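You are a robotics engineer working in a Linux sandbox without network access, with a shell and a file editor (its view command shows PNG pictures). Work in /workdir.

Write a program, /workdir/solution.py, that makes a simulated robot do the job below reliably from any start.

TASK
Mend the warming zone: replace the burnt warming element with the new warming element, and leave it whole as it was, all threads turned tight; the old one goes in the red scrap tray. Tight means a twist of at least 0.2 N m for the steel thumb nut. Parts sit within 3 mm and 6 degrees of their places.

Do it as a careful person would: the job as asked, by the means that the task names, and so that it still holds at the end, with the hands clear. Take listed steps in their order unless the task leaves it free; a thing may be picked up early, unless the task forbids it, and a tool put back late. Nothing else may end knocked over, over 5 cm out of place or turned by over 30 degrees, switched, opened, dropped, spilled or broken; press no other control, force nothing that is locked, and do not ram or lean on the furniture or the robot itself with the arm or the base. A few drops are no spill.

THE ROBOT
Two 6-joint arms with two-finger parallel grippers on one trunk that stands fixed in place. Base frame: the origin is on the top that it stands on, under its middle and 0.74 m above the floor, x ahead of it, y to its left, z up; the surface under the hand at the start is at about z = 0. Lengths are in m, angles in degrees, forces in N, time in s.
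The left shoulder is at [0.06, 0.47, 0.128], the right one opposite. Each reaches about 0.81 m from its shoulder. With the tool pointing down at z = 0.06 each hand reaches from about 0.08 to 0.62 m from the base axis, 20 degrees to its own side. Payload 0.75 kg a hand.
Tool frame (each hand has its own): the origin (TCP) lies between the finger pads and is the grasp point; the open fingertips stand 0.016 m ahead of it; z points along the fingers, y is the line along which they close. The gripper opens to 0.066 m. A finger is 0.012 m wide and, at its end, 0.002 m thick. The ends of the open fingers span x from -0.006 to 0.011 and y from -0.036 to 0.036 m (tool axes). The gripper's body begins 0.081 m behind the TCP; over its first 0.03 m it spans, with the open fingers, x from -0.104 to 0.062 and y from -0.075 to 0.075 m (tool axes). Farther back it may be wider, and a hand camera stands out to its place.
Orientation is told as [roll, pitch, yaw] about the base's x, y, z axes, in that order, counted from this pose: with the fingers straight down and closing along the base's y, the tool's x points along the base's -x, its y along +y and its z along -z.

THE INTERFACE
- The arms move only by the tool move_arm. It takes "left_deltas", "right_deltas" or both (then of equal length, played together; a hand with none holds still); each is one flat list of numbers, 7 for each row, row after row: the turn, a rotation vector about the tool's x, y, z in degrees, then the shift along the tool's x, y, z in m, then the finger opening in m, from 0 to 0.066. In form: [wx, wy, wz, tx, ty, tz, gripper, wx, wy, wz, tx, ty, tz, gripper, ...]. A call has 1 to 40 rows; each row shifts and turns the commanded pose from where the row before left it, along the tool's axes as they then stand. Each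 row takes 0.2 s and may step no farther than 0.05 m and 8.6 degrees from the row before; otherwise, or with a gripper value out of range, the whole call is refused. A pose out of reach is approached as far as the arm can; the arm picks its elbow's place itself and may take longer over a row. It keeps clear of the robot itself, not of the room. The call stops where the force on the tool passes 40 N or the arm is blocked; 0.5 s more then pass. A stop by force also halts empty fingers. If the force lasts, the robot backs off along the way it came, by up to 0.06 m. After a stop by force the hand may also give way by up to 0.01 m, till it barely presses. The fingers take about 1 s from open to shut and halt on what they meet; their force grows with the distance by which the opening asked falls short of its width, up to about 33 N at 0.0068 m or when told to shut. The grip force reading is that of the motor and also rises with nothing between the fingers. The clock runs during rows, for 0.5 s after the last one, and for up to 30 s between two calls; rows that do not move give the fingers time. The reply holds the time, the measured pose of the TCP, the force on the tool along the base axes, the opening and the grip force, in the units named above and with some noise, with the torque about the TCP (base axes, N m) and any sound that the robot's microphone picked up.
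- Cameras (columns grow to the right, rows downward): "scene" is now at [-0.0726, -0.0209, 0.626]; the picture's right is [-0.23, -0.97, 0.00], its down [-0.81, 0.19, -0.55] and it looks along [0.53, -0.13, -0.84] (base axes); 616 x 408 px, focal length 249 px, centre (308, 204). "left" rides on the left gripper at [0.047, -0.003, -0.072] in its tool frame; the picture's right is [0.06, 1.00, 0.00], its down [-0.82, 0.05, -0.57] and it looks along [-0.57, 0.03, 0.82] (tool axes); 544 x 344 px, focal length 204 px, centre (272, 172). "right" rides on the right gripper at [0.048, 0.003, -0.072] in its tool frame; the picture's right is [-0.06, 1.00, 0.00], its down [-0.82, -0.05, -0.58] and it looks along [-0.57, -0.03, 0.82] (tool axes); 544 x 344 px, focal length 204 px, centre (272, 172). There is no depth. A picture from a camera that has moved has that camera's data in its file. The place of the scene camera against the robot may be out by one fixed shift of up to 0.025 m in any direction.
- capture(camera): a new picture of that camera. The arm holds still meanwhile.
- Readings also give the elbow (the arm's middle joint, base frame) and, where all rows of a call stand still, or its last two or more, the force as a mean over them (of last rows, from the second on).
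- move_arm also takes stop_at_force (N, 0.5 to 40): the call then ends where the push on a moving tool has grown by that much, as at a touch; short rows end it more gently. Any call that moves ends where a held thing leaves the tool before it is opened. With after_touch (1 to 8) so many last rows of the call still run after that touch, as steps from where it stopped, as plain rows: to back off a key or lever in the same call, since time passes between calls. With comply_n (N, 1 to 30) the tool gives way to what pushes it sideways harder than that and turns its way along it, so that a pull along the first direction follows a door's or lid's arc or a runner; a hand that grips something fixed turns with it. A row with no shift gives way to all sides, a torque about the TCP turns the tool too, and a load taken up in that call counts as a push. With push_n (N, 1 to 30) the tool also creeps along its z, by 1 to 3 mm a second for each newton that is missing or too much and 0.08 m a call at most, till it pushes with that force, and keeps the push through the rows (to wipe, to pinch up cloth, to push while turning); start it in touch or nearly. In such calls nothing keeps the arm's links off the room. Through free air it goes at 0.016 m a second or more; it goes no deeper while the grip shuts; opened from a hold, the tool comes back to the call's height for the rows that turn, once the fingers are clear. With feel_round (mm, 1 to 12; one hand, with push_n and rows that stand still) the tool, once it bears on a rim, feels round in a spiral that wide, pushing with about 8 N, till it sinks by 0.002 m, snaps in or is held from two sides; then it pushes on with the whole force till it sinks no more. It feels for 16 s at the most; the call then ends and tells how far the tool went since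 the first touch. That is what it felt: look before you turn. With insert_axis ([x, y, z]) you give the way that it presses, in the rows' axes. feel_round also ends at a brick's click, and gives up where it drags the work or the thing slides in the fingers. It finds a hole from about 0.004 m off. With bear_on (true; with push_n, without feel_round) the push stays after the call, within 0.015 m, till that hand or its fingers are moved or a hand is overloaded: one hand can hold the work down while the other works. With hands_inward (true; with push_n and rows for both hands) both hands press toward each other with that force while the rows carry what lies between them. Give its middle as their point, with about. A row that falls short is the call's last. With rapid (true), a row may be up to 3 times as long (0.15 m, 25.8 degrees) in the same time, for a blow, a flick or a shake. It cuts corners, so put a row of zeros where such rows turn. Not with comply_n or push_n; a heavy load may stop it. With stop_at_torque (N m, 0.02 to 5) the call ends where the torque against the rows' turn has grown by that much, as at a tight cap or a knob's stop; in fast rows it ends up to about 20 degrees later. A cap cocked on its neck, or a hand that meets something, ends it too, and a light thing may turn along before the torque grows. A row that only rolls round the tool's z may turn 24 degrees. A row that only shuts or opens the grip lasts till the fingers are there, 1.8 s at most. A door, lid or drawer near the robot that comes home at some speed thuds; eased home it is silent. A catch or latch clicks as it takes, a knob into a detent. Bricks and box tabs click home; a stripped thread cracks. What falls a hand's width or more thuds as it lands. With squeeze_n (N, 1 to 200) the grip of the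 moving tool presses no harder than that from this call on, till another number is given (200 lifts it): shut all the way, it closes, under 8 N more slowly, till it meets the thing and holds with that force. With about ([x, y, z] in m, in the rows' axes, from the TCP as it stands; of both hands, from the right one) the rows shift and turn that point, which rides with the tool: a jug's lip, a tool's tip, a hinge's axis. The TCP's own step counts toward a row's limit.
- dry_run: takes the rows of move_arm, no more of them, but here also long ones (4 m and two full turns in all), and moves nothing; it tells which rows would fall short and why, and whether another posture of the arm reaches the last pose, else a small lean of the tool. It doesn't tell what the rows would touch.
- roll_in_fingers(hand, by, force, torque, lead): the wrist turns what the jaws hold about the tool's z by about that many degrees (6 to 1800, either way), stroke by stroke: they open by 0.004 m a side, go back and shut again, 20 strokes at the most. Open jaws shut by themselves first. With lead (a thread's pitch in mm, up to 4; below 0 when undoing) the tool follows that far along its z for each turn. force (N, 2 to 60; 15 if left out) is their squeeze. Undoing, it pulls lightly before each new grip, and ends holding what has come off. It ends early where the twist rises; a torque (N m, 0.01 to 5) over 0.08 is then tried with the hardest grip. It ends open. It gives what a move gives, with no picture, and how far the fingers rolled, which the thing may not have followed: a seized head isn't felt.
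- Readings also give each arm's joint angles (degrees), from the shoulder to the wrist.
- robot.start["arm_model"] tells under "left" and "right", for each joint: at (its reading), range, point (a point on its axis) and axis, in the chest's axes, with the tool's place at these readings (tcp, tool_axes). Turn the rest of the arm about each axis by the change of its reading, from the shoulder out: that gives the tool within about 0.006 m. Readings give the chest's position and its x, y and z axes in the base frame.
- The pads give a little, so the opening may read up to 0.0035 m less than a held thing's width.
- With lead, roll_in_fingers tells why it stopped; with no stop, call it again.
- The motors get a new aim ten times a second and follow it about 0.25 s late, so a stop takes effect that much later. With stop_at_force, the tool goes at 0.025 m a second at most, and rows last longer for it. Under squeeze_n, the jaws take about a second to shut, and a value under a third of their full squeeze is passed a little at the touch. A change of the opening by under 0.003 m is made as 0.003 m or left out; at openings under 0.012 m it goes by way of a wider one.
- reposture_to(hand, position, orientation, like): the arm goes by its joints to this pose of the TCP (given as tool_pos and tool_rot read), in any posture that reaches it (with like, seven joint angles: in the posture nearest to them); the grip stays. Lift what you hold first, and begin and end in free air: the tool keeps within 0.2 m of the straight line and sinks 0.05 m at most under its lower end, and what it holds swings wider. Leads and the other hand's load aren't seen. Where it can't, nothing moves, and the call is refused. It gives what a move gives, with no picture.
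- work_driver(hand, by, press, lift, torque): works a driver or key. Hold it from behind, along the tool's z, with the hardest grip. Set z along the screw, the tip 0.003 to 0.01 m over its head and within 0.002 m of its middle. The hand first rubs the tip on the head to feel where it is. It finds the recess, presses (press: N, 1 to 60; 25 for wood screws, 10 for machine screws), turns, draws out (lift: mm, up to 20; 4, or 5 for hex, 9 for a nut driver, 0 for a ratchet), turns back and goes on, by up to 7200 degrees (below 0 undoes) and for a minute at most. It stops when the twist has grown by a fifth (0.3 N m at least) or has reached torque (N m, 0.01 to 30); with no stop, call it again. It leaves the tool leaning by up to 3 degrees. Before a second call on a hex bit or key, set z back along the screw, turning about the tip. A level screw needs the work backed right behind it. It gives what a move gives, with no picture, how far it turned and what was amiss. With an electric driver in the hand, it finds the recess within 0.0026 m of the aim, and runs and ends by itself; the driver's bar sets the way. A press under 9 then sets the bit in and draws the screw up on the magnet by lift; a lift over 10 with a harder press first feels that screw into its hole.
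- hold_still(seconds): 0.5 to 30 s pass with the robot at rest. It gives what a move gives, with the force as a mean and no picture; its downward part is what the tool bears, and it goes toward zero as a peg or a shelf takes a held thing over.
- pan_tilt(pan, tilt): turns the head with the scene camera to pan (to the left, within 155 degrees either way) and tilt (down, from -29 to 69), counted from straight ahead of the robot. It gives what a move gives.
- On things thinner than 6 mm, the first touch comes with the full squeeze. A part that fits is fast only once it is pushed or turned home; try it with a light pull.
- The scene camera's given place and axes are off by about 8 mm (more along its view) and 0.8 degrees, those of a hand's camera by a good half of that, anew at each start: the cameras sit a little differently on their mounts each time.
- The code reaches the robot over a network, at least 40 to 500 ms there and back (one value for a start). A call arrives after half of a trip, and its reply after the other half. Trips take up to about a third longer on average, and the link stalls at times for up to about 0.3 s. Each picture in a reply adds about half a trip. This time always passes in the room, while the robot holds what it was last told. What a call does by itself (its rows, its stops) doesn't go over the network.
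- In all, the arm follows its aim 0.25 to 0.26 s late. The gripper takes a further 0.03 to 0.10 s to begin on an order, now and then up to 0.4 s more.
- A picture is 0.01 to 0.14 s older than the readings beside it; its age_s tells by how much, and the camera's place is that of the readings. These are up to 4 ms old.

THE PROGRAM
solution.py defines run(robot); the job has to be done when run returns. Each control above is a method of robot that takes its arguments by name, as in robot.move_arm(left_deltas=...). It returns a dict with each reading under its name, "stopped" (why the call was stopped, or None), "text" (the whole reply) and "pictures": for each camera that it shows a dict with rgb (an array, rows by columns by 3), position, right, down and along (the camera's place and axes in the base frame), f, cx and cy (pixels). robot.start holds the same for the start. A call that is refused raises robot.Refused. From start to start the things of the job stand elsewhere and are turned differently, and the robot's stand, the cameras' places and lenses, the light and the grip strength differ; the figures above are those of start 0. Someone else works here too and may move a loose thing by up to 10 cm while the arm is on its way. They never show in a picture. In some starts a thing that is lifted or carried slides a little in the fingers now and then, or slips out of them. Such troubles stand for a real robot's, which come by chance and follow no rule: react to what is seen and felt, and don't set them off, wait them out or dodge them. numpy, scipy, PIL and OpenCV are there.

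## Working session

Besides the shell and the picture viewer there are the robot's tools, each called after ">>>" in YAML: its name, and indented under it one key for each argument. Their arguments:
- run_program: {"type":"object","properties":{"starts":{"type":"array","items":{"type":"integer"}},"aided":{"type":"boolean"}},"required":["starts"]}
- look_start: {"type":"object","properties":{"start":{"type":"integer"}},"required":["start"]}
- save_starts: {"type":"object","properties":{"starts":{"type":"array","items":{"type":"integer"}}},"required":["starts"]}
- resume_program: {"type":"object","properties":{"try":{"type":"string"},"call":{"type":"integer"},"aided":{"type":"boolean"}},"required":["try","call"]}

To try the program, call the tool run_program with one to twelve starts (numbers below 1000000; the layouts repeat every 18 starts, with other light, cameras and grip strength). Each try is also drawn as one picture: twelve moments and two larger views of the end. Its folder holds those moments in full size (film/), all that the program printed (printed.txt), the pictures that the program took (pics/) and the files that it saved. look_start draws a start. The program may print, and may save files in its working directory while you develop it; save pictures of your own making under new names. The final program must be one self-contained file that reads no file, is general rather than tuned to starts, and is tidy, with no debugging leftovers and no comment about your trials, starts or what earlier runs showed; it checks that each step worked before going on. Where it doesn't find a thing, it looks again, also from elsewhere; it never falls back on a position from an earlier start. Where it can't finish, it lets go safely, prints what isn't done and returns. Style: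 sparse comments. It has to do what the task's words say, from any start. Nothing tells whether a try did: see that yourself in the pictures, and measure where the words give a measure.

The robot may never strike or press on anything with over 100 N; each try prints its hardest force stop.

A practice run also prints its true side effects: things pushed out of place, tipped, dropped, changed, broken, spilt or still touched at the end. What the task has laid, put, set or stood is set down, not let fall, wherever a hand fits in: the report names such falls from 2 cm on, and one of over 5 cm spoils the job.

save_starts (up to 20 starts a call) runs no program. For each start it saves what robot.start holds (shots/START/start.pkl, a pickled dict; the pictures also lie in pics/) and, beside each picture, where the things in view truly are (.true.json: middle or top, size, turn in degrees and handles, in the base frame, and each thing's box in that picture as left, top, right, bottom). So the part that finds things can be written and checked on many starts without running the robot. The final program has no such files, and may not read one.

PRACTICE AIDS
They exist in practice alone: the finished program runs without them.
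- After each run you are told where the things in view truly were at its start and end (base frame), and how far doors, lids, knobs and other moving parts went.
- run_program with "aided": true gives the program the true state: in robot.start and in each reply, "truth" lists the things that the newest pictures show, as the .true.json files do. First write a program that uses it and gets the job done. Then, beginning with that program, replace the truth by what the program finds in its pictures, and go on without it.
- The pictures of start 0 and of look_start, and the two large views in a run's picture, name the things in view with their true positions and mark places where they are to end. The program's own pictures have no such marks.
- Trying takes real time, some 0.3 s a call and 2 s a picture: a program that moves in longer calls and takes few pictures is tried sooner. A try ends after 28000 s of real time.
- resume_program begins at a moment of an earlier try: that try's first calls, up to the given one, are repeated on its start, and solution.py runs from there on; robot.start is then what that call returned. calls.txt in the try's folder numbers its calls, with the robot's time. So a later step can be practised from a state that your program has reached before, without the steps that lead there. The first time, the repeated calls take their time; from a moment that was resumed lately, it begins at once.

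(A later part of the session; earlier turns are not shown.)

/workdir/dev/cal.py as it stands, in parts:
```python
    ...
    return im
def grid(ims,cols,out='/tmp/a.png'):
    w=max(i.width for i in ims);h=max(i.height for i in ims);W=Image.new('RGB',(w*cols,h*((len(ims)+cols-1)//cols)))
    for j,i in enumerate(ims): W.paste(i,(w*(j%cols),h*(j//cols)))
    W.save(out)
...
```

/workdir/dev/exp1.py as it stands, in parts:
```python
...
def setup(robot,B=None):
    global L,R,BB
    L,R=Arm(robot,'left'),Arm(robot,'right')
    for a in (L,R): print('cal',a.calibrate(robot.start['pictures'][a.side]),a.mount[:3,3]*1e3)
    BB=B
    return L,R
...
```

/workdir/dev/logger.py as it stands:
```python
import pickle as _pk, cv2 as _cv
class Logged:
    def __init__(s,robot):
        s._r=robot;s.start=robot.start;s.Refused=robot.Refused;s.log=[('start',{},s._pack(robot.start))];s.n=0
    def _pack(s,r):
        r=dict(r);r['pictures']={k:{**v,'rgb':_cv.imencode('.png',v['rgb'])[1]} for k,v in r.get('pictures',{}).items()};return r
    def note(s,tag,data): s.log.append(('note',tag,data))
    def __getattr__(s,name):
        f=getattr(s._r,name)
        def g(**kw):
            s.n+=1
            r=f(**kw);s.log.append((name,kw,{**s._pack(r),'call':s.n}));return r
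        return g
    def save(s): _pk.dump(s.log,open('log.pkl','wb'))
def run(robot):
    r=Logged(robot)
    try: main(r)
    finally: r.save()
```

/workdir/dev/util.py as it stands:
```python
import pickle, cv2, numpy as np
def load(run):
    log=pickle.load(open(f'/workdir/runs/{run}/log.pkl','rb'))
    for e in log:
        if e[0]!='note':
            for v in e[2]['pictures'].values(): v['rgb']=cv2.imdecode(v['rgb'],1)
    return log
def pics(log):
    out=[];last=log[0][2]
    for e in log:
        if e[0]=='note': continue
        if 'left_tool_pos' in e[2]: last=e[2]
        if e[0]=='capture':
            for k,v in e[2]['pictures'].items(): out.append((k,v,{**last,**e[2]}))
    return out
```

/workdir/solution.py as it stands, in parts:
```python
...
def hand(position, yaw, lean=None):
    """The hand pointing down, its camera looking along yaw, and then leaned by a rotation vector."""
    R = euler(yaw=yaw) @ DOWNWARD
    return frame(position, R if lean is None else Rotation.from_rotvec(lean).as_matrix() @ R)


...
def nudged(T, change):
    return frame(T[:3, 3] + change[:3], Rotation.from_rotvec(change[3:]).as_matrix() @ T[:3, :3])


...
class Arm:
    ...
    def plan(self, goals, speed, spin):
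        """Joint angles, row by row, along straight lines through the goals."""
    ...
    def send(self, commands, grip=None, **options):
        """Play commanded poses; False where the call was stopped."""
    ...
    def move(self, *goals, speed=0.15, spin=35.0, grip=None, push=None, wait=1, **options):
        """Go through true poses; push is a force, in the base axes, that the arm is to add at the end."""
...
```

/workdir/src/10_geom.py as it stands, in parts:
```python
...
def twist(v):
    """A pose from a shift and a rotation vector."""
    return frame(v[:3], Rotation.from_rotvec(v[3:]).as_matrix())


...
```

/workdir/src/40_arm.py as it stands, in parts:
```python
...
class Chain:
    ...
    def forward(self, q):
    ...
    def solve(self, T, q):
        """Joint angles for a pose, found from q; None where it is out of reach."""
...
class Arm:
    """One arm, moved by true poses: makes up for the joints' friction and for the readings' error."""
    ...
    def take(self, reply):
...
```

```bash
cd /workdir; cut -c1-260 runs/004_start0/printed.txt | head -64
```

```text
cal 0.8689697099768597 [ 43.44  -0.75 -69.01]
cal 0.9432742906653363 [ 54.95   3.15 -74.89]
  look 0.81 147 innov [ 1.47  2.82  1.52  0.65 -0.33 -1.05] left [ 0.   -0.01  0.01  0.    0.   -0.  ]
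  look 0.77 110 innov [ 2.08 -1.41  0.35 -0.48  0.22 -0.02] left [ 0.53  0.39 -0.44 -0.16  0.11 -0.05]
0.6494881824977471
  look 0.98 63 innov [-1.   -0.43  0.08 -0.22  0.1  -0.42] left [ 0.01  0.06  0.05 -0.02  0.06 -0.03]
z0.020 left p [131.17 131.43  17.65] yaw -60.1 cmd-read [-0.33  2.77 -5.21  0.82  0.48  0.41] F [-1.1  0.   2.6] M [ 0.14  0.03 -0.02] w 0.0659  []
z0.016 left p [131.06 130.84  16.54] yaw -61.1 cmd-read [-0.61 -4.16 -3.94 -0.39  0.53  1.05] F [-1.9 14.6  8.7] M [-0.12  0.26 -0.33] w 0.0655  []
z0.012 left p [130.94 130.53  16.44] yaw -61.1 cmd-read [ -3.92   3.13 -11.95   0.97   0.78   1.59] F [ 1.8 10.1 31.3] M [ 0.06  1.05 -0.47] w 0.0648  []
F2 left p [130.96 130.63  16.44] yaw -61.1 cmd-read [-3.35 -0.16 -9.38  0.74  0.78  1.57] F [ 0.4 12.  17.9] M [-0.22  0.59 -0.42] w 0.0652  []
F4 left p [131.03 131.54  16.23] yaw -59.8 cmd-read [ -5.76  10.64 -18.46   3.15   1.05   0.28] F [ 3.6 -1.5 26.7] M [-0.21  0.84 -0.12] w 0.0655  []
F6 left p [130.95 131.24  16.23] yaw -60.1 cmd-read [ -5.41   9.6  -19.84   3.41   1.14  -0.28] F [ 1.9  4.4 29. ] M [-0.28  0.86 -0.14] w 0.0652  []
F8 left p [131.05 131.14  16.44] yaw -60.4 cmd-read [0. 0. 0. 0. 0. 0.] F [1.5 0.5 5.7] M [-0.01  0.26 -0.03] w 0.0655 stopped in row 9 (left hand): the force on the tool passed its limit at 48 N (the readings are from after the stop); the commanded pose is no
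  look 0.77 133 innov [-0.43 -0.02 -0.16 -0.13  0.02  0.02] left [-0.17  0.1  -0.17 -0.06 -0.02  0.02]
0.5809306941754806
  look 0.81 106 innov [-0.74 -0.19  0.05 -0.07 -0.03 -0.01] left [-0.25 -0.   -0.11 -0.03 -0.06  0.01]
2.480381703555366
  look 0.86 56 innov [ 1.71 -1.98 -0.5   0.08 -0.46  0.12] left [ 0.06  0.17 -0.4  -0.06  0.14  0.08]
0.5126473151854745
 left p [282.94 109.9   75.26] yaw 150.3 cmd-read [ 3.34  0.76 -4.23  0.39  0.06  0.06] F [-3.1  3.3 -0.6] M [-0.06  0.03 -0.01] w 0.04  ['stops so far: 1, the hardest at 48 N']
shut left p [283.04 110.02  74.83] yaw 150.5 cmd-read [ 3.24  0.66 -3.83  0.42 -0.3  -0.15] F [-3.4  3.7  3.6] M [-0.13 -0.11 -0.03] w 0.0245  ['stops so far: 1, the hardest at 48 N']
crack left p [282.98 109.99  74.83] yaw 153.6 cmd-read [ 3.34  0.76 -3.83  0.45 -0.37  0.75] F [-5.1  6.5 -0.4] M [-0.27 -0.03 -0.13] w 0.0245  ['stops so far: 1, the hardest at 48 N']
crack left p [283.03 109.98  74.82] yaw 157.5 cmd-read [ 3.34  0.86 -3.83  0.39 -0.41  0.85] F [-4.4  6.4  3.7] M [-0.08  0.01 -0.16] w 0.0245  ['stops so far: 1, the hardest at 48 N']
crack left p [283.08 109.88  74.82] yaw 161.9 cmd-read [ 3.34  1.06 -3.83  0.46 -0.38  0.45] F [-4.5  6.2  5.6] M [ 0.01  0.03 -0.1 ] w 0.0245  ['stops so far: 1, the hardest at 48 N']
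crack left p [283.02 109.88  74.82] yaw 166.1 cmd-read [ 3.44  1.16 -3.83  0.51 -0.46  0.25] F [-5.8  5.6  3.8] M [-0.09 -0.04 -0.05] w 0.0245  ['stops so far: 1, the hardest at 48 N']
crack left p [283.05 109.88  74.81] yaw 170.1 cmd-read [ 3.44  1.26 -3.83  0.47 -0.51  0.25] F [-4.5  5.6  3. ] M [-0.3   0.02 -0.04] w 0.0245  ['stops so far: 1, the hardest at 48 N']
turned left p [283.4  110.33  75.25] yaw 89.9 cmd-read [ 1.54 -0.24 -4.23  0.17 -0.35  0.46] F [-4.6  7.7 11.7] M [-0.11  0.01 -0.06] w 0.0245  ['stops so far: 1, the hardest at 48 N']
  look 0.84 37 innov [ 0.36  0.11 -0.23 -0.07  0.01 -0.26] left [-0.25  0.04 -0.12  0.   -0.16 -0.18]
0 {'name': 'steel thumb nut', 'centre': [0.283, 0.11, 0.062], 'size': [0.026, 0.026, 0.015], 'yaw': -151.0, 'tilt': 0, 'foot_top_z': [0.055, 0.07]}
0.9246380316695431
 left p [282.47 110.48  75.14] yaw 150.1 cmd-read [ 2.06 -2.96 -2.71  0.01 -0.49 -0.77] F [-2.   4.6  0.2] M [0.06 0.07 0.03] w 0.0403  ['stops so far: 1, the hardest at 48 N']
shut left p [282.98 110.46  75.07] yaw 149.8 cmd-read [ 1.56 -2.96 -2.61 -0.16 -0.17 -0.47] F [-4.4  8.5  3. ] M [-0.2  -0.02  0.07] w 0.0245  ['stops so far: 1, the hardest at 48 N']
turned left p [283.91 110.59  75.77] yaw 88.9 cmd-read [-0.74 -3.96 -3.31 -0.47 -0.26  0.43] F [-4.6 11.  11.8] M [-0.08  0.03 -0.06] w 0.0245  ['stops so far: 1, the hardest at 48 N']
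  look 0.89 38 innov [ 0.12  0.14 -0.02 -0.06  0.12 -0.38] left [-0.17  0.11 -0.08  0.01 -0.09 -0.26]
1 {'name': 'steel thumb nut', 'centre': [0.283, 0.11, 0.063], 'size': [0.026, 0.026, 0.015], 'yaw': 147.0, 'tilt': 0, 'foot_top_z': [0.056, 0.071]}
1.335338349834115
 left p [283.39 110.5   75.12] yaw 149.8 cmd-read [ 0.78  2.45 -6.18  0.66  0.11 -0.16] F [-0.8  0.4  0.7] M [0.04 0.   0.02] w 0.0403  ['stops so far: 1, the hardest at 48 N']
shut left p [282.7  110.8   73.31] yaw 149.8 cmd-read [ 1.48  2.15 -4.38  0.38 -0.2  -0.16] F [-4.3  3.7  0. ] M [-0.28 -0.07  0.07] w 0.0245  ['stops so far: 1, the hardest at 48 N']
turned left p [284.52 110.86  73.93] yaw 89.3 cmd-read [-1.72  0.95 -4.98  0.37 -0.04  0.35] F [-2.   5.6 12.4] M [-0.12 -0.11 -0.09] w 0.0241  ['stops so far: 1, the hardest at 48 N']
  look 0.82 35 innov [ 0.  0. -0.  0.  0. -0.] left [ 0.  0. -0.  0.  0. -0.]
2 {'name': 'steel thumb nut', 'centre': [0.283, 0.11, 0.064], 'size': [0.026, 0.026, 0.015], 'yaw': 84.0, 'tilt': 0, 'foot_top_z': [0.057, 0.072]}
0.6230705245787462
 left p [282.79 110.16  78.08] yaw 150.4 cmd-read [ 1.03  1.56  9.77 -0.85 -0.98 -0.46] F [ 2.7 -4.3 -0.9] M [0.   0.   0.01] w 0.0403  ['stops so far: 1, the hardest at 48 N']
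shut left p [283.09 110.65  78.19] yaw 150.3 cmd-read [ 0.73  1.06  9.67 -0.89 -0.85 -0.36] F [ 3.8 -6.8  0.2] M [ 0.1   0.09 -0.01] w 0.0241  ['stops so far: 1, the hardest at 48 N']
turned left p [284.11 109.77  79.14] yaw 89.5 cmd-read [-1.67  0.76  8.77 -0.7  -0.46  0.44] F [ 6.4 -9.3 -1. ] M [ 0.07 -0.21 -0.02] w 0.0238  ['stops so far: 1, the hardest at 48 N']
  look 0.87 42 innov [ 0.21  0.35 -0.08 -0.04 -0.01 -0.26] left [ 0.06  0.14 -0.01 -0.02 -0.08 -0.2 ]
3 {'name': 'steel thumb nut', 'centre': [0.283, 0.11, 0.065], 'size': [0.026, 0.026, 0.015], 'yaw': 17.0, 'tilt': 0, 'foot_top_z': [0.057, 0.072]}
0.5524052465478126
 left p [283.38 109.72  77.96] yaw 149.7 cmd-read [-1.02  1.24 10.27 -0.89 -1.07 -0.21] F [ 4.6 -5.2 -1.7] M [-0.16 -0.05 -0.02] w 0.04  ['stops so far: 1, the hardest at 48 N']
shut left p [283.29 110.72  78.48] yaw 149.7 cmd-read [-0.92  0.24  9.77 -0.93 -0.93 -0.21] F [ 6.5 -8.5 -0.1] M [0.1  0.1  0.01] w 0.0238  ['stops so far: 1, the hardest at 48 N']
turned left p [284.24 110.34  79.21] yaw 89.3 cmd-read [-3.22 -0.66  9.07 -0.79 -0.53  0.18] F [ 5.3 -4.8  0.3] M [ 0.07 -0.13 -0.07] w 0.0238  ['stops so far: 1, the hardest at 48 N']
  look 0.90 40 innov [ 0.01  0.2   0.07 -0.05 -0.01 -0.07] left [-0.    0.11  0.03 -0.04 -0.02 -0.07]
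4 {'name': 'steel thumb nut', 'centre': [0.283, 0.11, 0.066], 'size': [0.026, 0.026, 0.015], 'yaw': -45.0, 'tilt': 0, 'foot_top_z': [0.058, 0.073]}
0.5844705208909332
 left p [282.91 110.43  79.59] yaw 150.0 cmd-read [ 2.97 -1.73 12.9  -1.56 -1.25 -0.05] F [-0.1 -1.2 -2. ] M [ 0.1   0.02 -0.01] w 0.04  ['stops so far: 1, the hardest at 48 N']
shut left p [283.7  110.74  79.79] yaw 150.1 cmd-read [ 2.17 -2.03 12.7  -1.56 -1.26 -0.15] F [ 0.7 -1.9 -3.1] M [0.05 0.03 0.01] w 0.0238  ['stops so far: 1, the hardest at 48 N']
turned left p [284.38 110.24  80.92] yaw 89.3 cmd-read [ 0.17 -2.83 11.6  -1.59 -1.05  0.64] F [-0.6  3.6  0.3] M [ 0.01 -0.23 -0.04] w 0.0238  ['stops so far: 1, the hardest at 48 N']
  look 0.85 46 innov [ 0.12 -0.21 -0.18  0.01 -0.08  0.13] left [-0.06 -0.13 -0.07  0.01 -0.03  0.07]
5 {'name': 'steel thumb nut', 'centre': [0.283, 0.11, 0.067], 'size': [0.026, 0.026, 0.015], 'yaw': -105.0, 'tilt': 0, 'foot_top_z': [0.059, 0.074]}
0.6259619994495984
 left p [282.9  109.96  80.99] yaw 149.9 cmd-read [ 0.62 -1.15 -3.52  0.25 -0.19 -0.43] F [-3.   3.2  1.1] M [ 0.08 -0.03  0.01] w 0.04  ['stops so far: 1, the hardest at 48 N']
shut left p [283.81 110.65  80.8 ] yaw 149.9 cmd-read [-0.28 -1.85 -3.32  0.07 -0.09 -0.43] F [-2.4  5.7  4.9] M [-0.11  0.01 -0.02] w 0.0238  ['stops so far: 1, the hardest at 48 N']
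turned left p [284.67 110.41  81.32] yaw 89.1 cmd-read [-2.48 -2.85 -3.82 -0.19 -0.05  0.37] F [-3.8  8.3 10.2] M [ 0.02  0.01 -0.09] w 0.0238  ['stops so far: 1, the hardest at 48 N']
  look 0.85 42 innov [ 0.05 -0.04 -0.06 -0.02 -0.   -0.06] left [ 0.02  0.   -0.06 -0.01 -0.01 -0.05]
```

```bash
cd /workdir
cat > dev/replay.py <<'EOF'
import sys,glob; sys.path.insert(0,'/workdir/dev')
for f in sorted(glob.glob('/workdir/src/[1-4]*.py')): exec(compile(open(f).read(),f,'exec'))
from util import *
np.set_printoptions(suppress=True,precision=2,linewidth=200)
class Fake: pass
def fm(e): return np.r_[e[:3]*1e3,np.degrees(e[3:])].round(2)
EOF
cat > /tmp/t.py <<'EOF'
exec(open('/workdir/dev/replay.py').read())
log=load('004_start0');r=Fake();r.start=log[0][2];a=Arm(r,'left');cmd=a.reading
for name,kw,rep in log[1:]:
    if name=='move_arm' and 'left_deltas' in kw:
        for row in np.reshape(kw['left_deltas'],(-1,7)): cmd=cmd@twist(np.r_[row[3:6],np.radians(row[:3])])
        a.take(rep)
        if a.stopped: cmd=a.reading
        J=a.chain.forward(a.q)[1];o=a.chain.solve(cmd,a.q)-a.q
        if rep['call']<50: print(rep['call'],np.degrees(o),'tauF',-J[:3].T@a.force,'tauM',-J[3:].T@a.moment,a.force)
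EOF
python3 /tmp/t.py
```

```text
2 [ 0.04  0.63  0.66  0.2  -0.36 -0.56] tauF [ 0.15  1.19  1.02  0.07  0.16 -0.  ] tauM [ 0.03 -0.16 -0.16  0.01 -0.16 -0.03] [ 0.7 -0.5  2.8]
4 [-0.   -1.09  0.23  0.7   0.03  0.1 ] tauF [0.24 0.12 2.23 0.14 1.44 0.  ] tauM [-0.04 -0.19 -0.19  0.04 -0.19  0.04] [ 2.1 -6.9  1. ]
6 [-0.19  1.11  0.03  0.86 -0.15 -0.71] tauF [0.15 0.95 0.94 0.07 0.18 0.  ] tauM [-0.01 -0.15 -0.15  0.02 -0.15  0.01] [ 0.6 -0.8  2.5]
7 [-0.23  0.98 -0.65  0.61  0.01 -0.45] tauF [ 0.   -0.45 -1.95 -0.   -1.04 -0.  ] tauM [-0.02  0.2   0.2   0.02  0.2   0.02] [-1.   5.1  0.2]
8 [-0.32  1.03 -0.63  0.81 -0.48 -0.87] tauF [ 0.02 -0.03 -1.57  0.   -0.97 -0.  ] tauM [-0.02 -0.16 -0.16  0.01 -0.16  0.02] [-0.9  4.8  1.3]
9 [-0.16  0.93 -0.52  0.51 -0.37 -0.55] tauF [-0.2   0.08 -1.15 -0.09 -0.75 -0.  ] tauM [-0.03 -0.07 -0.07  0.05 -0.07  0.03] [-1.3  3.6  1.3]
11 [-0.22  0.73  0.21  0.41 -0.04 -0.07] tauF [-0.37  0.88  0.51 -0.16 -0.04  0.  ] tauM [-0.02 -0.14 -0.14  0.01 -0.14  0.02] [-1.1  0.   2.6]
12 [-0.11  0.95 -0.46  0.8  -0.77  0.41] tauF [ 0.36  1.35 -3.83  0.15 -2.94 -0.  ] tauM [-0.33  0.07  0.07  0.    0.07  0.33] [-1.9 14.6  8.7]
13 [ 0.19  1.57  0.63  0.79 -1.11  1.25] tauF [ 1.31  9.77  3.36  0.58 -1.89 -0.  ] tauM [-0.47 -0.27 -0.27 -0.46 -0.26  0.47] [ 1.8 10.1 31.3]
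14 [ 0.18  1.6  -0.08  0.84 -0.64  1.2 ] tauF [ 0.96  4.88 -0.55  0.42 -2.34 -0.  ] tauM [-0.42  0.1   0.1  -0.2   0.1   0.42] [ 0.4 12.  17.9]
15 [ 0.35  2.49  0.97  0.56 -0.17  0.25] tauF [ 1.12  9.48  6.95  0.49  0.46 -0.  ] tauM [-0.12  0.04  0.04 -0.58  0.04  0.12] [ 3.6 -1.5 26.7]
16 [ 0.31  2.98  0.56  0.59  0.02 -0.36] tauF [ 0.95  9.59  5.03  0.42 -0.79 -0.  ] tauM [-0.14  0.1   0.1  -0.59  0.1   0.14] [ 1.9  4.4 29. ]
17 [0. 0. 0. 0. 0. 0.] tauF [ 0.54  1.95  1.22  0.24 -0.04 -0.  ] tauM [-0.03 -0.04 -0.04 -0.18 -0.04  0.03] [1.5 0.5 5.7]
18 [ 0.33 -1.13 -0.61  0.22  0.37 -0.03] tauF [-0.03 -1.14 -0.7  -0.01  0.17  0.  ] tauM [ 0.01  0.19  0.19  0.03  0.19 -0.01] [ 0.1 -0.9 -3.2]
19 [ 0.08  0.57 -0.45 -0.36  0.05 -0.03] tauF [-0.12 -0.65 -1.99 -0.04 -1.14 -0.  ] tauM [ 0.05  0.14  0.14 -0.04  0.14 -0.05] [-3.2  4.7 -1.7]
21 [ 0.5   0.77  0.15 -0.48 -0.42  0.74] tauF [-0.07  0.75  0.73 -0.04  0.17  0.  ] tauM [-0.02 -0.17 -0.17  0.02 -0.17  0.02] [ 0.3 -0.8  1.7]
22 [ 0.27 -1.46 -0.48 -0.27 -0.41  0.13] tauF [-0.22 -0.81 -0.2  -0.09  0.24  0.  ] tauM [ 0.03 -0.08 -0.08 -0.02 -0.08 -0.03] [ 0.2 -1.3 -2. ]
24 [ 0.07  0.3  -0.07 -0.15  0.17 -0.15] tauF [ 0.09 -0.11 -0.6   0.04 -0.37  0.  ] tauM [-0.02  0.15  0.15 -0.    0.15  0.02] [-0.8  1.7 -0.1]
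25 [ 0.39 -1.85  0.5  -0.75  0.05  0.51] tauF [-0.13 -0.11  1.7  -0.07  1.25 -0.  ] tauM [ 0.    0.17  0.17 -0.01  0.17  0.  ] [ 3.  -5.5 -0.8]
26 [ 0.32 -1.65  0.28 -0.64  0.    0.46] tauF [-0.29  0.38  2.25 -0.14  1.41 -0.  ] tauM [ 0.02 -0.09 -0.09 -0.06 -0.1  -0.02] [ 3.1 -6.4  0.3]
27 [ 0.21 -1.61 -0.1  -0.47 -0.5   0.29] tauF [ 0.09 -1.25 -0.93  0.04 -0.07  0.  ] tauM [ 0.   -0.07 -0.07  0.05 -0.07  0.  ] [ 0.   0.4 -2.9]
29 [-0.3   0.81  0.03  0.09 -0.09 -0.45] tauF [ 0.19  0.96  0.8   0.07  0.13 -0.  ] tauM [-0.01 -0.14 -0.14  0.03 -0.14  0.01] [ 0.7 -0.3  2.2]
30 [-0.15 -1.65 -0.55 -0.55  0.3   0.3 ] tauF [ 0.35 -1.62 -0.94  0.16  0.08  0.  ] tauM [ 0.02  0.19  0.19 -0.03  0.19 -0.02] [ 0.9  0.1 -3.9]
31 [ 0.16 -1.49 -0.55 -0.52  0.23 -0.16] tauF [-0.22 -1.35 -0.91 -0.09 -0.02 -0.  ] tauM [ 0.    0.14  0.14 -0.02  0.14  0.  ] [-0.5 -0.2 -3.2]
32 [-0.37  0.74 -0.26 -0.17 -0.12 -0.24] tauF [-0.39 -0.5  -1.59 -0.16 -0.89  0.  ] tauM [-0.01  0.04  0.04 -0.05  0.03  0.01] [-3.1  3.3 -0.6]
33 [-0.19  0.62 -0.16 -0.52 -0.26 -0.13] tauF [-0.41  1.25 -0.61 -0.17 -0.99  0.  ] tauM [-0.03  0.17  0.17  0.03  0.17  0.03] [-3.4  3.7  3.6]
34 [-0.18  0.59 -0.12 -0.6  -0.3   0.81] tauF [-0.41 -0.62 -2.76 -0.15 -1.64  0.  ] tauM [-0.13  0.25  0.25 -0.05  0.24  0.13] [-5.1  6.5 -0.4]
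35 [-0.19  0.54 -0.03 -0.59 -0.4   0.9 ] tauF [-0.18  1.13 -1.49 -0.07 -1.56  0.  ] tauM [-0.16  0.06  0.06  0.02  0.06  0.16] [-4.4  6.4  3.7]
36 [-0.19  0.55 -0.06 -0.62 -0.31  0.51] tauF [-0.26  1.94 -0.93 -0.11 -1.53  0.  ] tauM [-0.1  -0.02 -0.02  0.02 -0.03  0.1 ] [-4.5  6.2  5.6]
37 [-0.17  0.55 -0.06 -0.72 -0.31  0.38] tauF [-0.86  1.17 -1.48 -0.36 -1.57  0.  ] tauM [-0.05  0.1   0.1   0.01  0.1   0.05] [-5.8  5.6  3.8]
38 [-0.16  0.5   0.02 -0.75 -0.39  0.39] tauF [-0.39  0.87 -1.48 -0.16 -1.43  0.  ] tauM [-0.04  0.24  0.24 -0.14  0.24  0.05] [-4.5  5.6  3. ]
39 [ 0.02  0.47  0.15 -0.41 -0.67  0.64] tauF [ 0.05  4.44  0.3   0.01 -1.81 -0.  ] tauM [-0.06  0.09  0.09 -0.04  0.09  0.06] [-4.6  7.7 11.7]
40 [ 0.01  0.45  0.19 -0.42 -0.68  0.23] tauF [-0.14  0.11  0.45 -0.07  0.26 -0.  ] tauM [-0.02 -0.11 -0.11  0.03 -0.11  0.02] [ 0.4 -1.3  0.1]
41 [ 0.04  0.22  0.23 -0.48 -0.37 -0.51] tauF [ 0.14  0.38 -0.4   0.06 -0.45  0.  ] tauM [-0.02 -0.05 -0.05  0.05 -0.05  0.02] [-0.9  2.1  1.2]
43 [ 0.15 -1.36 -0.   -0.36 -0.12 -0.14] tauF [ 0.32  0.36  2.42  0.12  1.52 -0.  ] tauM [ 0.02 -0.16 -0.16 -0.06 -0.16 -0.02] [ 4.6 -6.1 -0.1]
44 [-0.14  0.83 -0.54 -0.1  -0.18  0.12] tauF [ 0.06 -0.55 -2.14  0.05 -1.24  0.  ] tauM [0.   0.2  0.2  0.02 0.2  0.  ] [-3.1  5.4 -0.5]
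45 [ 0.2   0.78 -0.52 -0.46 -0.39 -0.  ] tauF [-0.11 -0.01 -1.16 -0.04 -0.8   0.  ] tauM [ 0.03 -0.17 -0.17 -0.01 -0.17 -0.03] [-2.3  3.3  0.5]
46 [ 0.17  0.68 -0.49 -0.46 -0.44 -0.41] tauF [ 0.29 -0.19 -1.55  0.14 -0.99  0.  ] tauM [ 0.03 -0.09 -0.09 -0.04 -0.09 -0.03] [-2.   4.6  0.2]
47 [ 0.06  0.64 -0.44 -0.07 -0.42 -0.38] tauF [ 0.28  0.74 -2.26  0.13 -1.91  0.  ] tauM [ 0.07  0.18  0.18 -0.11  0.18 -0.07] [-4.4  8.5  3. ]
48 [ 0.36  0.44  0.01  0.03 -0.99  0.77] tauF [ 0.79  4.34 -0.57  0.34 -2.37  0.  ] tauM [-0.06  0.05  0.05 -0.04  0.05  0.06] [-4.6 11.  11.8]
49 [ 0.37  0.47 -0.03 -0.03 -0.89  0.41] tauF [0.08 0.81 1.03 0.03 0.35 0.  ] tauM [ 0.03 -0.14 -0.14 -0.02 -0.14 -0.03] [ 1.1 -1.4  1.7]
```

```bash
cd /workdir; cat > /tmp/main.py <<'EOF'
def main(robot):
    L,R=setup(robot)
    rng=np.random.default_rng(0)
    R.move(hand([0.25,-0.35,0.24],30))
    for a,c,yaw in ((L,[.30,.10,.14],-60),(R,[.33,-.03,.14],60)):
        c=np.array(c)
        a.move(hand(c,yaw),wait=2)
        for k in range(6):
            a.send([a.command]);robot.note('hold',(a.side,a.q.copy(),a.chain.solve(a.command,a.q)))
        for k in range(70):
            g=nudged(hand(c,yaw),np.r_[rng.normal(size=3)*(.006 if k%4==0 else .0015),rng.normal(size=3)*.008])
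            if k%10==0: c=c+rng.normal(size=3)*[.02,.02,0];g=hand(c,yaw+rng.normal()*40)
            b=a.q.copy();t=a.plan([g],1,200)[-1]
            a.move(g,wait=2);q1=a.q.copy();qc=a.chain.solve(a.command,a.q)
            if k%2: a.send([a.command])
            else: a.send([a.chain.forward(t+a.lead.mean(0))[0]])
            robot.note('step',(a.side,b,t,qc,q1,a.q.copy(),k%2))
        a.move(hand([0.25,0.35*np.sign(-yaw),0.24],yaw/2))
EOF
cat src/[1-4]*.py dev/logger.py dev/exp1.py /tmp/main.py > solution.py
cat > dev/steps.py <<'EOF'
exec(open('/workdir/dev/replay.py').read())
for run in sys.argv[1:]:
  log=load(run)
  for side in ('left','right'):
    H=np.degrees([e[2][1] for e in log if e[1]=='hold' and e[2][0]==side]);print(run,side,'hold range',np.ptp(H,axis=0))
    S=[e[2][1:] for e in log if e[1]=='step' and e[2][0]==side];b,t,qc,q1,q2=(np.degrees([s[i] for s in S]) for i in range(5));k=np.array([s[5] for s in S])
    for j in range(6):
        d=(q1-b)[:,j];o=(qc-q1)[:,j];w=(t-b)[:,j]
        f=lambda m:'%5.2f±%.2f(%2d)'%(o[m].mean(),o[m].std(),m.sum()) if m.any() else '-'
        print('  j',j,'neg small',f((d<-.1)&(d>-.5)),'big',f(d<=-.5),'pos small',f((d>.1)&(d<.5)),'big',f(d>=.5),'stuck',((abs(d)<.1)&(abs(w)>.2)).sum(),'after hold %.3f centre %.3f'%((q2-q1)[k==1,j].std(),(q2-q1)[k==0,j].std()))
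EOF
```

```text
(no output)
```

>>> run_program:
  starts: [0,1,2]

```text
start 0: the program ran to its end; ended at 443 s after 297 calls; force stops 0; side effects: none; picture: runs/005_start0/film.png
truly, at the start (base frame, m): new warming element middle [0.198, 0.26, 0.015], turned -35.0 degrees; hold-down clamp middle [0.283, 0.096, 0.049], turned -90.0 degrees; hold-down clamp middle [0.283, -0.066, 0.049], turned 90.0 degrees; heat limiter middle [0.299, 0.015, 0.041], turned -90.0 degrees; steel thumb nut middle [0.283, 0.11, 0.062], turned -90.0 degrees; steel thumb nut middle [0.283, -0.08, 0.062], turned -90.0 degrees; burnt warming element middle [0.275, 0.015, 0.029], turned -90.0 degrees; red scrap tray top [0.304, -0.334, 0.004], turned -107.0 degrees; warming zone leaflet middle [0.524, 0.049, 0.133], turned -89.0 degrees; red scrap tray middle [0.304, -0.334, 0.015], turned -107.0 degrees
truly, at the end (base frame, m): new warming element middle [0.198, 0.26, 0.015], turned -35.0 degrees; hold-down clamp middle [0.283, 0.096, 0.049], turned -90.0 degrees; hold-down clamp middle [0.283, -0.066, 0.049], turned 90.0 degrees; heat limiter middle [0.299, 0.015, 0.041], turned -90.0 degrees; steel thumb nut middle [0.283, 0.11, 0.062], turned -90.0 degrees; steel thumb nut middle [0.283, -0.08, 0.062], turned -90.0 degrees; burnt warming element middle [0.275, 0.015, 0.029], turned -90.0 degrees; red scrap tray top [0.304, -0.334, 0.004], turned -107.0 degrees; red scrap tray middle [0.304, -0.334, 0.015], turned -107.0 degrees; white burner switch middle [0.237, -0.561, 0.026], turned -97.0 degrees; white burner switch middle [0.332, -0.56, 0.026], turned -84.0 degrees; brown burner switch middle [0.237, -0.645, 0.026], turned -86.0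 degrees; red pilot light middle [0.413, -0.613, 0.018], turned 90.0 degrees; brown burner switch middle [0.332, -0.645, 0.026], turned -93.0 degrees; lamp holder middle [0.413, -0.635, 0.01], turned -90.0 degrees; orange pilot light middle [0.413, -0.657, 0.018], turned 90.0 degrees
cal 0.8689697099768597 [ 43.44  -0.75 -69.01]
cal 0.9432742906653363 [ 54.95   3.15 -74.89]

start 1: the program ran to its end; ended at 385 s after 297 calls; force stops 0; side effects: none; picture: runs/005_start1/film.png
truly, at the start (base frame, m): new warming element middle [0.2, 0.267, 0.015], turned 158.0 degrees; hold-down clamp middle [0.333, 0.146, 0.049], turned -90.0 degrees; hold-down clamp middle [0.333, -0.016, 0.049], turned 90.0 degrees; heat limiter middle [0.349, 0.065, 0.041], turned -90.0 degrees; steel thumb nut middle [0.333, 0.16, 0.062], turned -90.0 degrees; steel thumb nut middle [0.333, -0.03, 0.062], turned -90.0 degrees; burnt warming element middle [0.325, 0.065, 0.029], turned -90.0 degrees; red scrap tray top [0.313, -0.217, 0.004], turned -111.0 degrees; red scrap tray middle [0.313, -0.217, 0.015], turned -111.0 degrees; warming zone leaflet middle [0.659, 0.1, 0.133], turned -83.0 degrees
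truly, at the end (base frame, m): new warming element middle [0.2, 0.267, 0.015], turned 158.0 degrees; hold-down clamp middle [0.333, 0.146, 0.049], turned -90.0 degrees; hold-down clamp middle [0.333, -0.016, 0.049], turned 90.0 degrees; heat limiter middle [0.349, 0.065, 0.041], turned -90.0 degrees; steel thumb nut middle [0.333, 0.16, 0.062], turned -90.0 degrees; steel thumb nut middle [0.333, -0.03, 0.062], turned -90.0 degrees; burnt warming element middle [0.325, 0.065, 0.029], turned -90.0 degrees; red scrap tray top [0.313, -0.217, 0.004], turned -111.0 degrees; red scrap tray middle [0.313, -0.217, 0.015], turned -111.0 degrees; white burner switch middle [0.287, -0.511, 0.026], turned -97.0 degrees; white burner switch middle [0.382, -0.51, 0.026], turned -84.0 degrees; brown burner switch middle [0.287, -0.595, 0.026], turned -86.0 degrees; brown burner switch middle [0.382, -0.595, 0.026], turned -93.0 degrees; red pilot light middle [0.463, -0.563, 0.018], turned 90.0 degrees; lamp holder middle [0.463, -0.585, 0.01], turned -90.0 degrees; orange pilot light middle [0.463, -0.607, 0.018], turned 90.0 degrees
cal 0.9515485348908798 [ 52.42  -5.74 -74.78]
cal 0.8868093075959579 [ 44.87   1.45 -77.78]

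start 2: the program ran to its end; ended at 369 s after 297 calls; force stops 0; side effects: none; picture: runs/005_start2/film.png
truly, at the start (base frame, m): new warming element middle [0.205, 0.259, 0.015], turned -3.0 degrees; hold-down clamp middle [0.333, 0.047, 0.049], turned -90.0 degrees; hold-down clamp middle [0.333, -0.116, 0.049], turned 90.0 degrees; heat limiter middle [0.349, -0.035, 0.041], turned -90.0 degrees; steel thumb nut middle [0.333, 0.06, 0.062], turned -90.0 degrees; steel thumb nut middle [0.333, -0.13, 0.062], turned -90.0 degrees; burnt warming element middle [0.325, -0.035, 0.029], turned -90.0 degrees; red scrap tray top [0.276, -0.308, 0.004], turned -105.0 degrees; warming zone leaflet middle [0.553, 0.062, 0.133], turned -91.0 degrees; red scrap tray middle [0.276, -0.308, 0.015], turned -105.0 degrees
truly, at the end (base frame, m): new warming element middle [0.205, 0.259, 0.015], turned -3.0 degrees; hold-down clamp middle [0.333, 0.047, 0.049], turned -90.0 degrees; hold-down clamp middle [0.333, -0.116, 0.049], turned 90.0 degrees; heat limiter middle [0.349, -0.035, 0.041], turned -90.0 degrees; steel thumb nut middle [0.333, 0.06, 0.062], turned -90.0 degrees; steel thumb nut middle [0.333, -0.13, 0.062], turned -90.0 degrees; burnt warming element middle [0.325, -0.035, 0.029], turned -90.0 degrees; red scrap tray top [0.276, -0.308, 0.004], turned -105.0 degrees; red scrap tray middle [0.276, -0.308, 0.015], turned -105.0 degrees; white burner switch middle [0.288, -0.61, 0.026], turned -97.0 degrees; white burner switch middle [0.383, -0.609, 0.026], turned -84.0 degrees; brown burner switch middle [0.288, -0.695, 0.026], turned -86.0 degrees; brown burner switch middle [0.383, -0.695, 0.026], turned -93.0 degrees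; warming zone leaflet middle [0.553, 0.062, 0.133], turned -91.0 degrees; red pilot light middle [0.463, -0.663, 0.018], turned 90.0 degrees
cal 0.9374480040177054 [ 44.24  -0.9  -70.82]
cal 0.8853169316830842 [ 52.96   1.32 -73.7 ]
```

```bash
cd /workdir; ls runs; python3 dev/steps.py $(ls runs | tail -3)
```

```text
002_start0
003_start0
004_start0
005_start0
005_start1
005_start2
005_start0 left hold range [0.05 0.13 0.19 0.01 0.14 0.05]
  j 0 neg small -0.06±0.11(19) big -0.14±0.15(16) pos small  0.14±0.10(16) big  0.25±0.13(10) stuck 0 after hold 0.022 centre 0.047
  j 1 neg small -1.47±0.10( 8) big -1.25±0.15(21) pos small  0.84±0.13(11) big  0.83±0.17(15) stuck 3 after hold 0.051 centre 0.037
  j 2 neg small -0.49±0.18(12) big -0.54±0.21(24) pos small  0.56±0.07( 2) big  0.28±0.26(30) stuck 0 after hold 0.080 centre 0.092
  j 3 neg small -0.20±0.15(15) big -0.13±0.14(17) pos small  0.09±0.11(10) big  0.04±0.11(22) stuck 2 after hold 0.041 centre 0.079
  j 4 neg small -0.26±0.16( 5) big -0.31±0.23(24) pos small  0.23±0.16(15) big  0.27±0.20(19) stuck 3 after hold 0.067 centre 0.171
  j 5 neg small -0.13±0.14( 5) big -0.21±0.20(26) pos small  0.16±0.19( 3) big  0.19±0.17(31) stuck 1 after hold 0.031 centre 0.122
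005_start0 right hold range [0.04 0.12 0.2  0.1  0.07 0.04]
  j 0 neg small -0.21±0.12(17) big -0.13±0.12( 9) pos small  0.07±0.11(15) big  0.04±0.14(11) stuck 2 after hold 0.012 centre 0.037
  j 1 neg small -1.60±0.15( 8) big -1.66±0.20(22) pos small  0.91±0.26( 7) big  0.64±0.26(16) stuck 7 after hold 0.044 centre 0.041
  j 2 neg small -0.29±0.53( 8) big -0.37±0.29(26) pos small  0.60±0.39( 3) big  0.33±0.40(30) stuck 2 after hold 0.061 centre 0.101
  j 3 neg small  0.10±0.19( 6) big  0.09±0.11(21) pos small  0.34±0.12(14) big  0.28±0.14(19) stuck 1 after hold 0.001 centre 0.118
  j 4 neg small -0.33±0.08( 6) big -0.10±0.26(28) pos small  0.25±0.12(10) big  0.12±0.26(25) stuck 1 after hold 0.056 centre 0.188
  j 5 neg small -0.33±0.14(12) big -0.21±0.19(25) pos small  0.19±0.08( 7) big  0.22±0.21(24) stuck 0 after hold 0.024 centre 0.106
005_start1 left hold range [0.03 0.13 0.15 0.01 0.12 0.03]
  j 0 neg small -0.15±0.11(16) big -0.11±0.08(17) pos small  0.13±0.08(16) big  0.25±0.07(10) stuck 0 after hold 0.011 centre 0.031
  j 1 neg small -1.44±0.08(17) big -1.40±0.15(22) pos small  0.72±0.06(10) big  0.69±0.13(18) stuck 1 after hold 0.035 centre 0.045
  j 2 neg small -0.48±0.11( 8) big -0.58±0.15(26) pos small  0.11±0.16( 3) big  0.18±0.16(30) stuck 0 after hold 0.056 centre 0.082
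  j 3 neg small -0.10±0.13( 7) big -0.07±0.15(23) pos small  0.19±0.08(13) big  0.14±0.18(21) stuck 2 after hold 0.018 centre 0.086
  j 4 neg small -0.06±0.17( 3) big -0.10±0.16(26) pos small  0.32±0.18(16) big  0.39±0.13(20) stuck 1 after hold 0.040 centre 0.137
  j 5 neg small -0.22±0.06( 4) big -0.06±0.19(27) pos small  0.35±0.10( 8) big  0.24±0.18(29) stuck 0 after hold 0.025 centre 0.127
005_start1 right hold range [0.05 0.07 0.1  0.   0.13 0.09]
  j 0 neg small -0.17±0.07(21) big -0.08±0.05( 6) pos small  0.11±0.10(13) big  0.14±0.09(11) stuck 3 after hold 0.014 centre 0.022
  j 1 neg small -1.27±0.13( 7) big -1.25±0.15(23) pos small  0.78±0.16(12) big  0.77±0.15(20) stuck 2 after hold 0.036 centre 0.047
  j 2 neg small -0.38±0.12( 5) big -0.41±0.22(30) pos small  0.20±0.00( 1) big  0.29±0.16(31) stuck 1 after hold 0.056 centre 0.100
  j 3 neg small  0.02±0.07( 7) big  0.03±0.13(23) pos small  0.22±0.14(19) big  0.22±0.14(20) stuck 0 after hold 0.024 centre 0.135
  j 4 neg small  0.15±0.22( 2) big -0.15±0.16(29) pos small  0.24±0.17( 9) big  0.29±0.17(25) stuck 1 after hold 0.053 centre 0.178
  j 5 neg small -0.09±0.17(11) big -0.05±0.16(24) pos small  0.20±0.10( 7) big  0.27±0.18(26) stuck 0 after hold 0.023 centre 0.199
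005_start2 left hold range [0.1  0.04 0.21 0.11 0.13 0.12]
  j 0 neg small -0.06±0.08(16) big -0.11±0.10(15) pos small  0.22±0.08(18) big  0.19±0.09(10) stuck 0 after hold 0.019 centre 0.035
  j 1 neg small -1.32±0.09( 9) big -1.22±0.16(25) pos small  0.66±0.09( 7) big  0.66±0.17(22) stuck 0 after hold 0.031 centre 0.036
  j 2 neg small -0.36±0.20( 8) big -0.45±0.22(24) pos small  0.50±0.02( 2) big  0.34±0.19(30) stuck 2 after hold 0.057 centre 0.088
  j 3 neg small -0.14±0.12(10) big -0.15±0.12(21) pos small  0.15±0.12(18) big  0.11±0.14(17) stuck 1 after hold 0.035 centre 0.080
  j 4 neg small -0.23±0.10( 8) big -0.23±0.18(25) pos small  0.14±0.18(10) big  0.20±0.19(23) stuck 1 after hold 0.053 centre 0.141
  j 5 neg small  0.15±0.24( 2) big -0.05±0.18(30) pos small  0.27±0.10( 6) big  0.25±0.18(31) stuck 0 after hold 0.048 centre 0.240
005_start2 right hold range [0.07 0.09 0.18 0.   0.11 0.07]
  j 0 neg small -0.20±0.08(18) big -0.18±0.04( 7) pos small  0.08±0.05(14) big  0.08±0.08(11) stuck 5 after hold 0.013 centre 0.024
  j 1 neg small -1.69±0.21(11) big -1.57±0.40(25) pos small  0.66±0.08( 5) big  0.42±0.31(20) stuck 0 after hold 0.043 centre 0.042
  j 2 neg small -0.49±0.21( 7) big -0.48±0.34(26) pos small  0.61±0.16( 3) big  0.44±0.31(30) stuck 3 after hold 0.064 centre 0.141
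  j 3 neg small -0.11±0.10( 4) big  0.05±0.09(21) pos small  0.29±0.13(16) big  0.25±0.14(19) stuck 0 after hold 0.017 centre 0.113
  j 4 neg small -0.25±0.20( 5) big -0.18±0.22(27) pos small  0.22±0.21( 7) big  0.20±0.24(28) stuck 1 after hold 0.064 centre 0.212
  j 5 neg small -0.28±0.12(12) big -0.23±0.15(26) pos small  0.11±0.03( 5) big  0.11±0.19(25) stuck 0 after hold 0.033 centre 0.132
```

```bash
cd /workdir; cat > /tmp/t.py <<'EOF'
exec(open('/workdir/dev/replay.py').read())
W=np.full((900,1920,3),255,np.uint8)
for row,(run,side) in enumerate((('005_start1','left'),('005_start2','right'),('005_start0','left'))):
    log=load(run)
    S=[e[2][1:] for e in log if e[1]=='step' and e[2][0]==side];b,t,qc,q1,q2=(np.degrees([s[i] for s in S]) for i in range(5));k=np.array([s[5] for s in S])
    d=q1-b;o=qc-q1;res=np.zeros_like(o)
    for j in range(6):
        for m in (d[:,j]>.1,d[:,j]<-.1): res[m,j]=o[m,j]-o[m,j].mean()
        x=q1[:,j];x=(x-x.min())/np.ptp(x)*280+20+320*j
        cv2.line(W,(320*j+10,150+300*row),(320*j+310,150+300*row),(0,0,0));cv2.putText(W,'%.1f'%np.ptp(q1[:,j]),(320*j+10,20+300*row),0,.5,(0,0,0))
        for i in range(len(x)):
            if abs(d[i,j])>.1: cv2.circle(W,(int(x[i]),int(150+300*row-res[i,j]*200)),3,(255,0,0) if d[i,j]>0 else (0,0,255),-1)
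    print(np.corrcoef(res.T))
    if row==0:
        for i in range(12,30): print(k[i],'want',(t-b)[i],'miss',(q1-t)[i],'after',(q2-q1)[i])
cv2.imwrite('/tmp/a.png',cv2.resize(W,None,fx=.7,fy=.7,interpolation=cv2.INTER_AREA))
EOF
python3 /tmp/t.py
```

```text
[[ 1.    0.17 -0.09 -0.8   0.06  0.6 ]
 [ 0.17  1.   -0.75 -0.09  0.46  0.19]
 [-0.09 -0.75  1.    0.04 -0.72 -0.13]
 [-0.8  -0.09  0.04  1.   -0.04 -0.55]
 [ 0.06  0.46 -0.72 -0.04  1.    0.03]
 [ 0.6   0.19 -0.13 -0.55  0.03  1.  ]]
0 want [ 0.32 -0.65  1.14  0.29 -1.48 -0.25] miss [-0.09  0.01  0.38  0.06 -0.36 -0.29] after [ 0.06 -0.02  0.01 -0.    0.01  0.06]
1 want [-0.22 -0.07 -0.49 -0.49  1.82  0.5 ] miss [ 0.11 -0.1   0.27 -0.27 -0.41  0.24] after [-0.02 -0.05 -0.03  0.01 -0.02 -0.02]
0 want [ 0.16  0.28 -0.75  0.61  0.69 -1.03] miss [-0.1   0.01  0.13  0.08 -0.18 -0.25] after [ 0.01 -0.   -0.08  0.    0.08  0.01]
1 want [ 0.37 -0.11  0.02 -0.18  0.02  0.31] miss [ 0.08 -0.05  0.04 -0.19 -0.18  0.21] after [ 0.01 -0.02  0.    0.    0.01  0.01]
0 want [-0.1   1.47 -1.15 -0.48 -0.86  0.59] miss [ 0.1   0.11  0.06 -0.15 -0.32  0.06] after [ 0.01 -0.04  0.01 -0.01  0.12  0.11]
1 want [-0.65 -1.68  1.49  1.37  0.91 -1.49] miss [ 0.28  0.15  0.16 -0.27 -0.08 -0.12] after [-0.01 -0.05  0.05 -0.   -0.   -0.01]
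0 want [-0.55  0.31 -1.07  0.03  0.91  0.63] miss [ 0.05  0.11  0.05  0.06 -0.19  0.05] after [-0.08  0.06 -0.13  0.09  0.18  0.01]
1 want [ 0.62 -0.74  1.21 -0.4  -1.87  0.32] miss [-0.1   0.13  0.2  -0.15 -0.12 -0.18] after [ 0.   -0.03  0.03 -0.    0.01  0.  ]
0 want [-1.98 -3.05  3.99  0.48 -0.48 43.92] miss [-0.04  0.04  0.17  0.11 -0.42  0.03] after [-0.02 -0.03  0.04  0.06  0.07 -0.04]
1 want [  0.28  -0.56   0.45  -0.2    0.49 -45.59] miss [-0.08  0.06  0.29 -0.01 -0.   -0.35] after [ 0.01 -0.04  0.05  0.   -0.02  0.01]
0 want [-0.03  0.6  -0.56 -0.25 -0.92  0.63] miss [ 0.13  0.19  0.   -0.33 -0.11  0.12] after [-0.    0.   -0.    0.02 -0.1  -0.01]
1 want [-0.29 -0.4  -0.01  0.73  0.52 -1.55] miss [-0.03 -0.04  0.16  0.33 -0.25 -0.53] after [-0.01 -0.02 -0.01 -0.    0.03 -0.01]
0 want [-0.49  0.38  0.55  0.44 -1.29  0.35] miss [-0.11  0.02  0.33  0.25 -0.27  0.05] after [-0.01 -0.    0.04 -0.1  -0.05 -0.29]
1 want [ 0.78 -0.36 -1.83 -1.03  2.8   0.58] miss [-0.17 -0.04  0.17 -0.13 -0.26 -0.16] after [ 0.01  0.02 -0.13 -0.    0.11  0.01]
0 want [-0.46  0.39 -0.36  0.39  0.37  0.32] miss [-0.06  0.05 -0.04  0.15 -0.    0.04] after [-0.01  0.01 -0.03 -0.02  0.12 -0.  ]
1 want [ 1.   -0.16  0.99 -1.46 -1.41  0.92] miss [-0.09 -0.02  0.2  -0.   -0.15 -0.18] after [ 0.01 -0.04  0.06 -0.   -0.02 -0.09]
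0 want [ 0.41  0.42 -1.93  0.92  1.49  0.73] miss [ 0.04 -0.09  0.34 -0.17 -0.3   0.04] after [ 0.01 -0.   -0.08  0.    0.08  0.01]
1 want [-0.62 -1.26  2.26 -0.29 -1.5  -1.35] miss [-0.02 -0.1   0.34  0.06 -0.2  -0.33] after [-0.01 -0.02  0.01 -0.    0.01  0.09]
[[ 1.    0.13  0.07 -0.4  -0.07  0.53]
 [ 0.13  1.   -0.79  0.11  0.38  0.19]
 [ 0.07 -0.79  1.   -0.18 -0.65 -0.09]
 [-0.4   0.11 -0.18  1.   -0.07 -0.12]
 [-0.07  0.38 -0.65 -0.07  1.   -0.12]
 [ 0.53  0.19 -0.09 -0.12 -0.12  1.  ]]
[[ 1.   -0.07 -0.08 -0.36  0.13  0.62]
 [-0.07  1.   -0.53 -0.01  0.22 -0.01]
 [-0.08 -0.53  1.   -0.07 -0.74 -0.06]
 [-0.36 -0.01 -0.07  1.    0.02 -0.26]
 [ 0.13  0.22 -0.74  0.02  1.    0.08]
 [ 0.62 -0.01 -0.06 -0.26  0.08  1.  ]]
```

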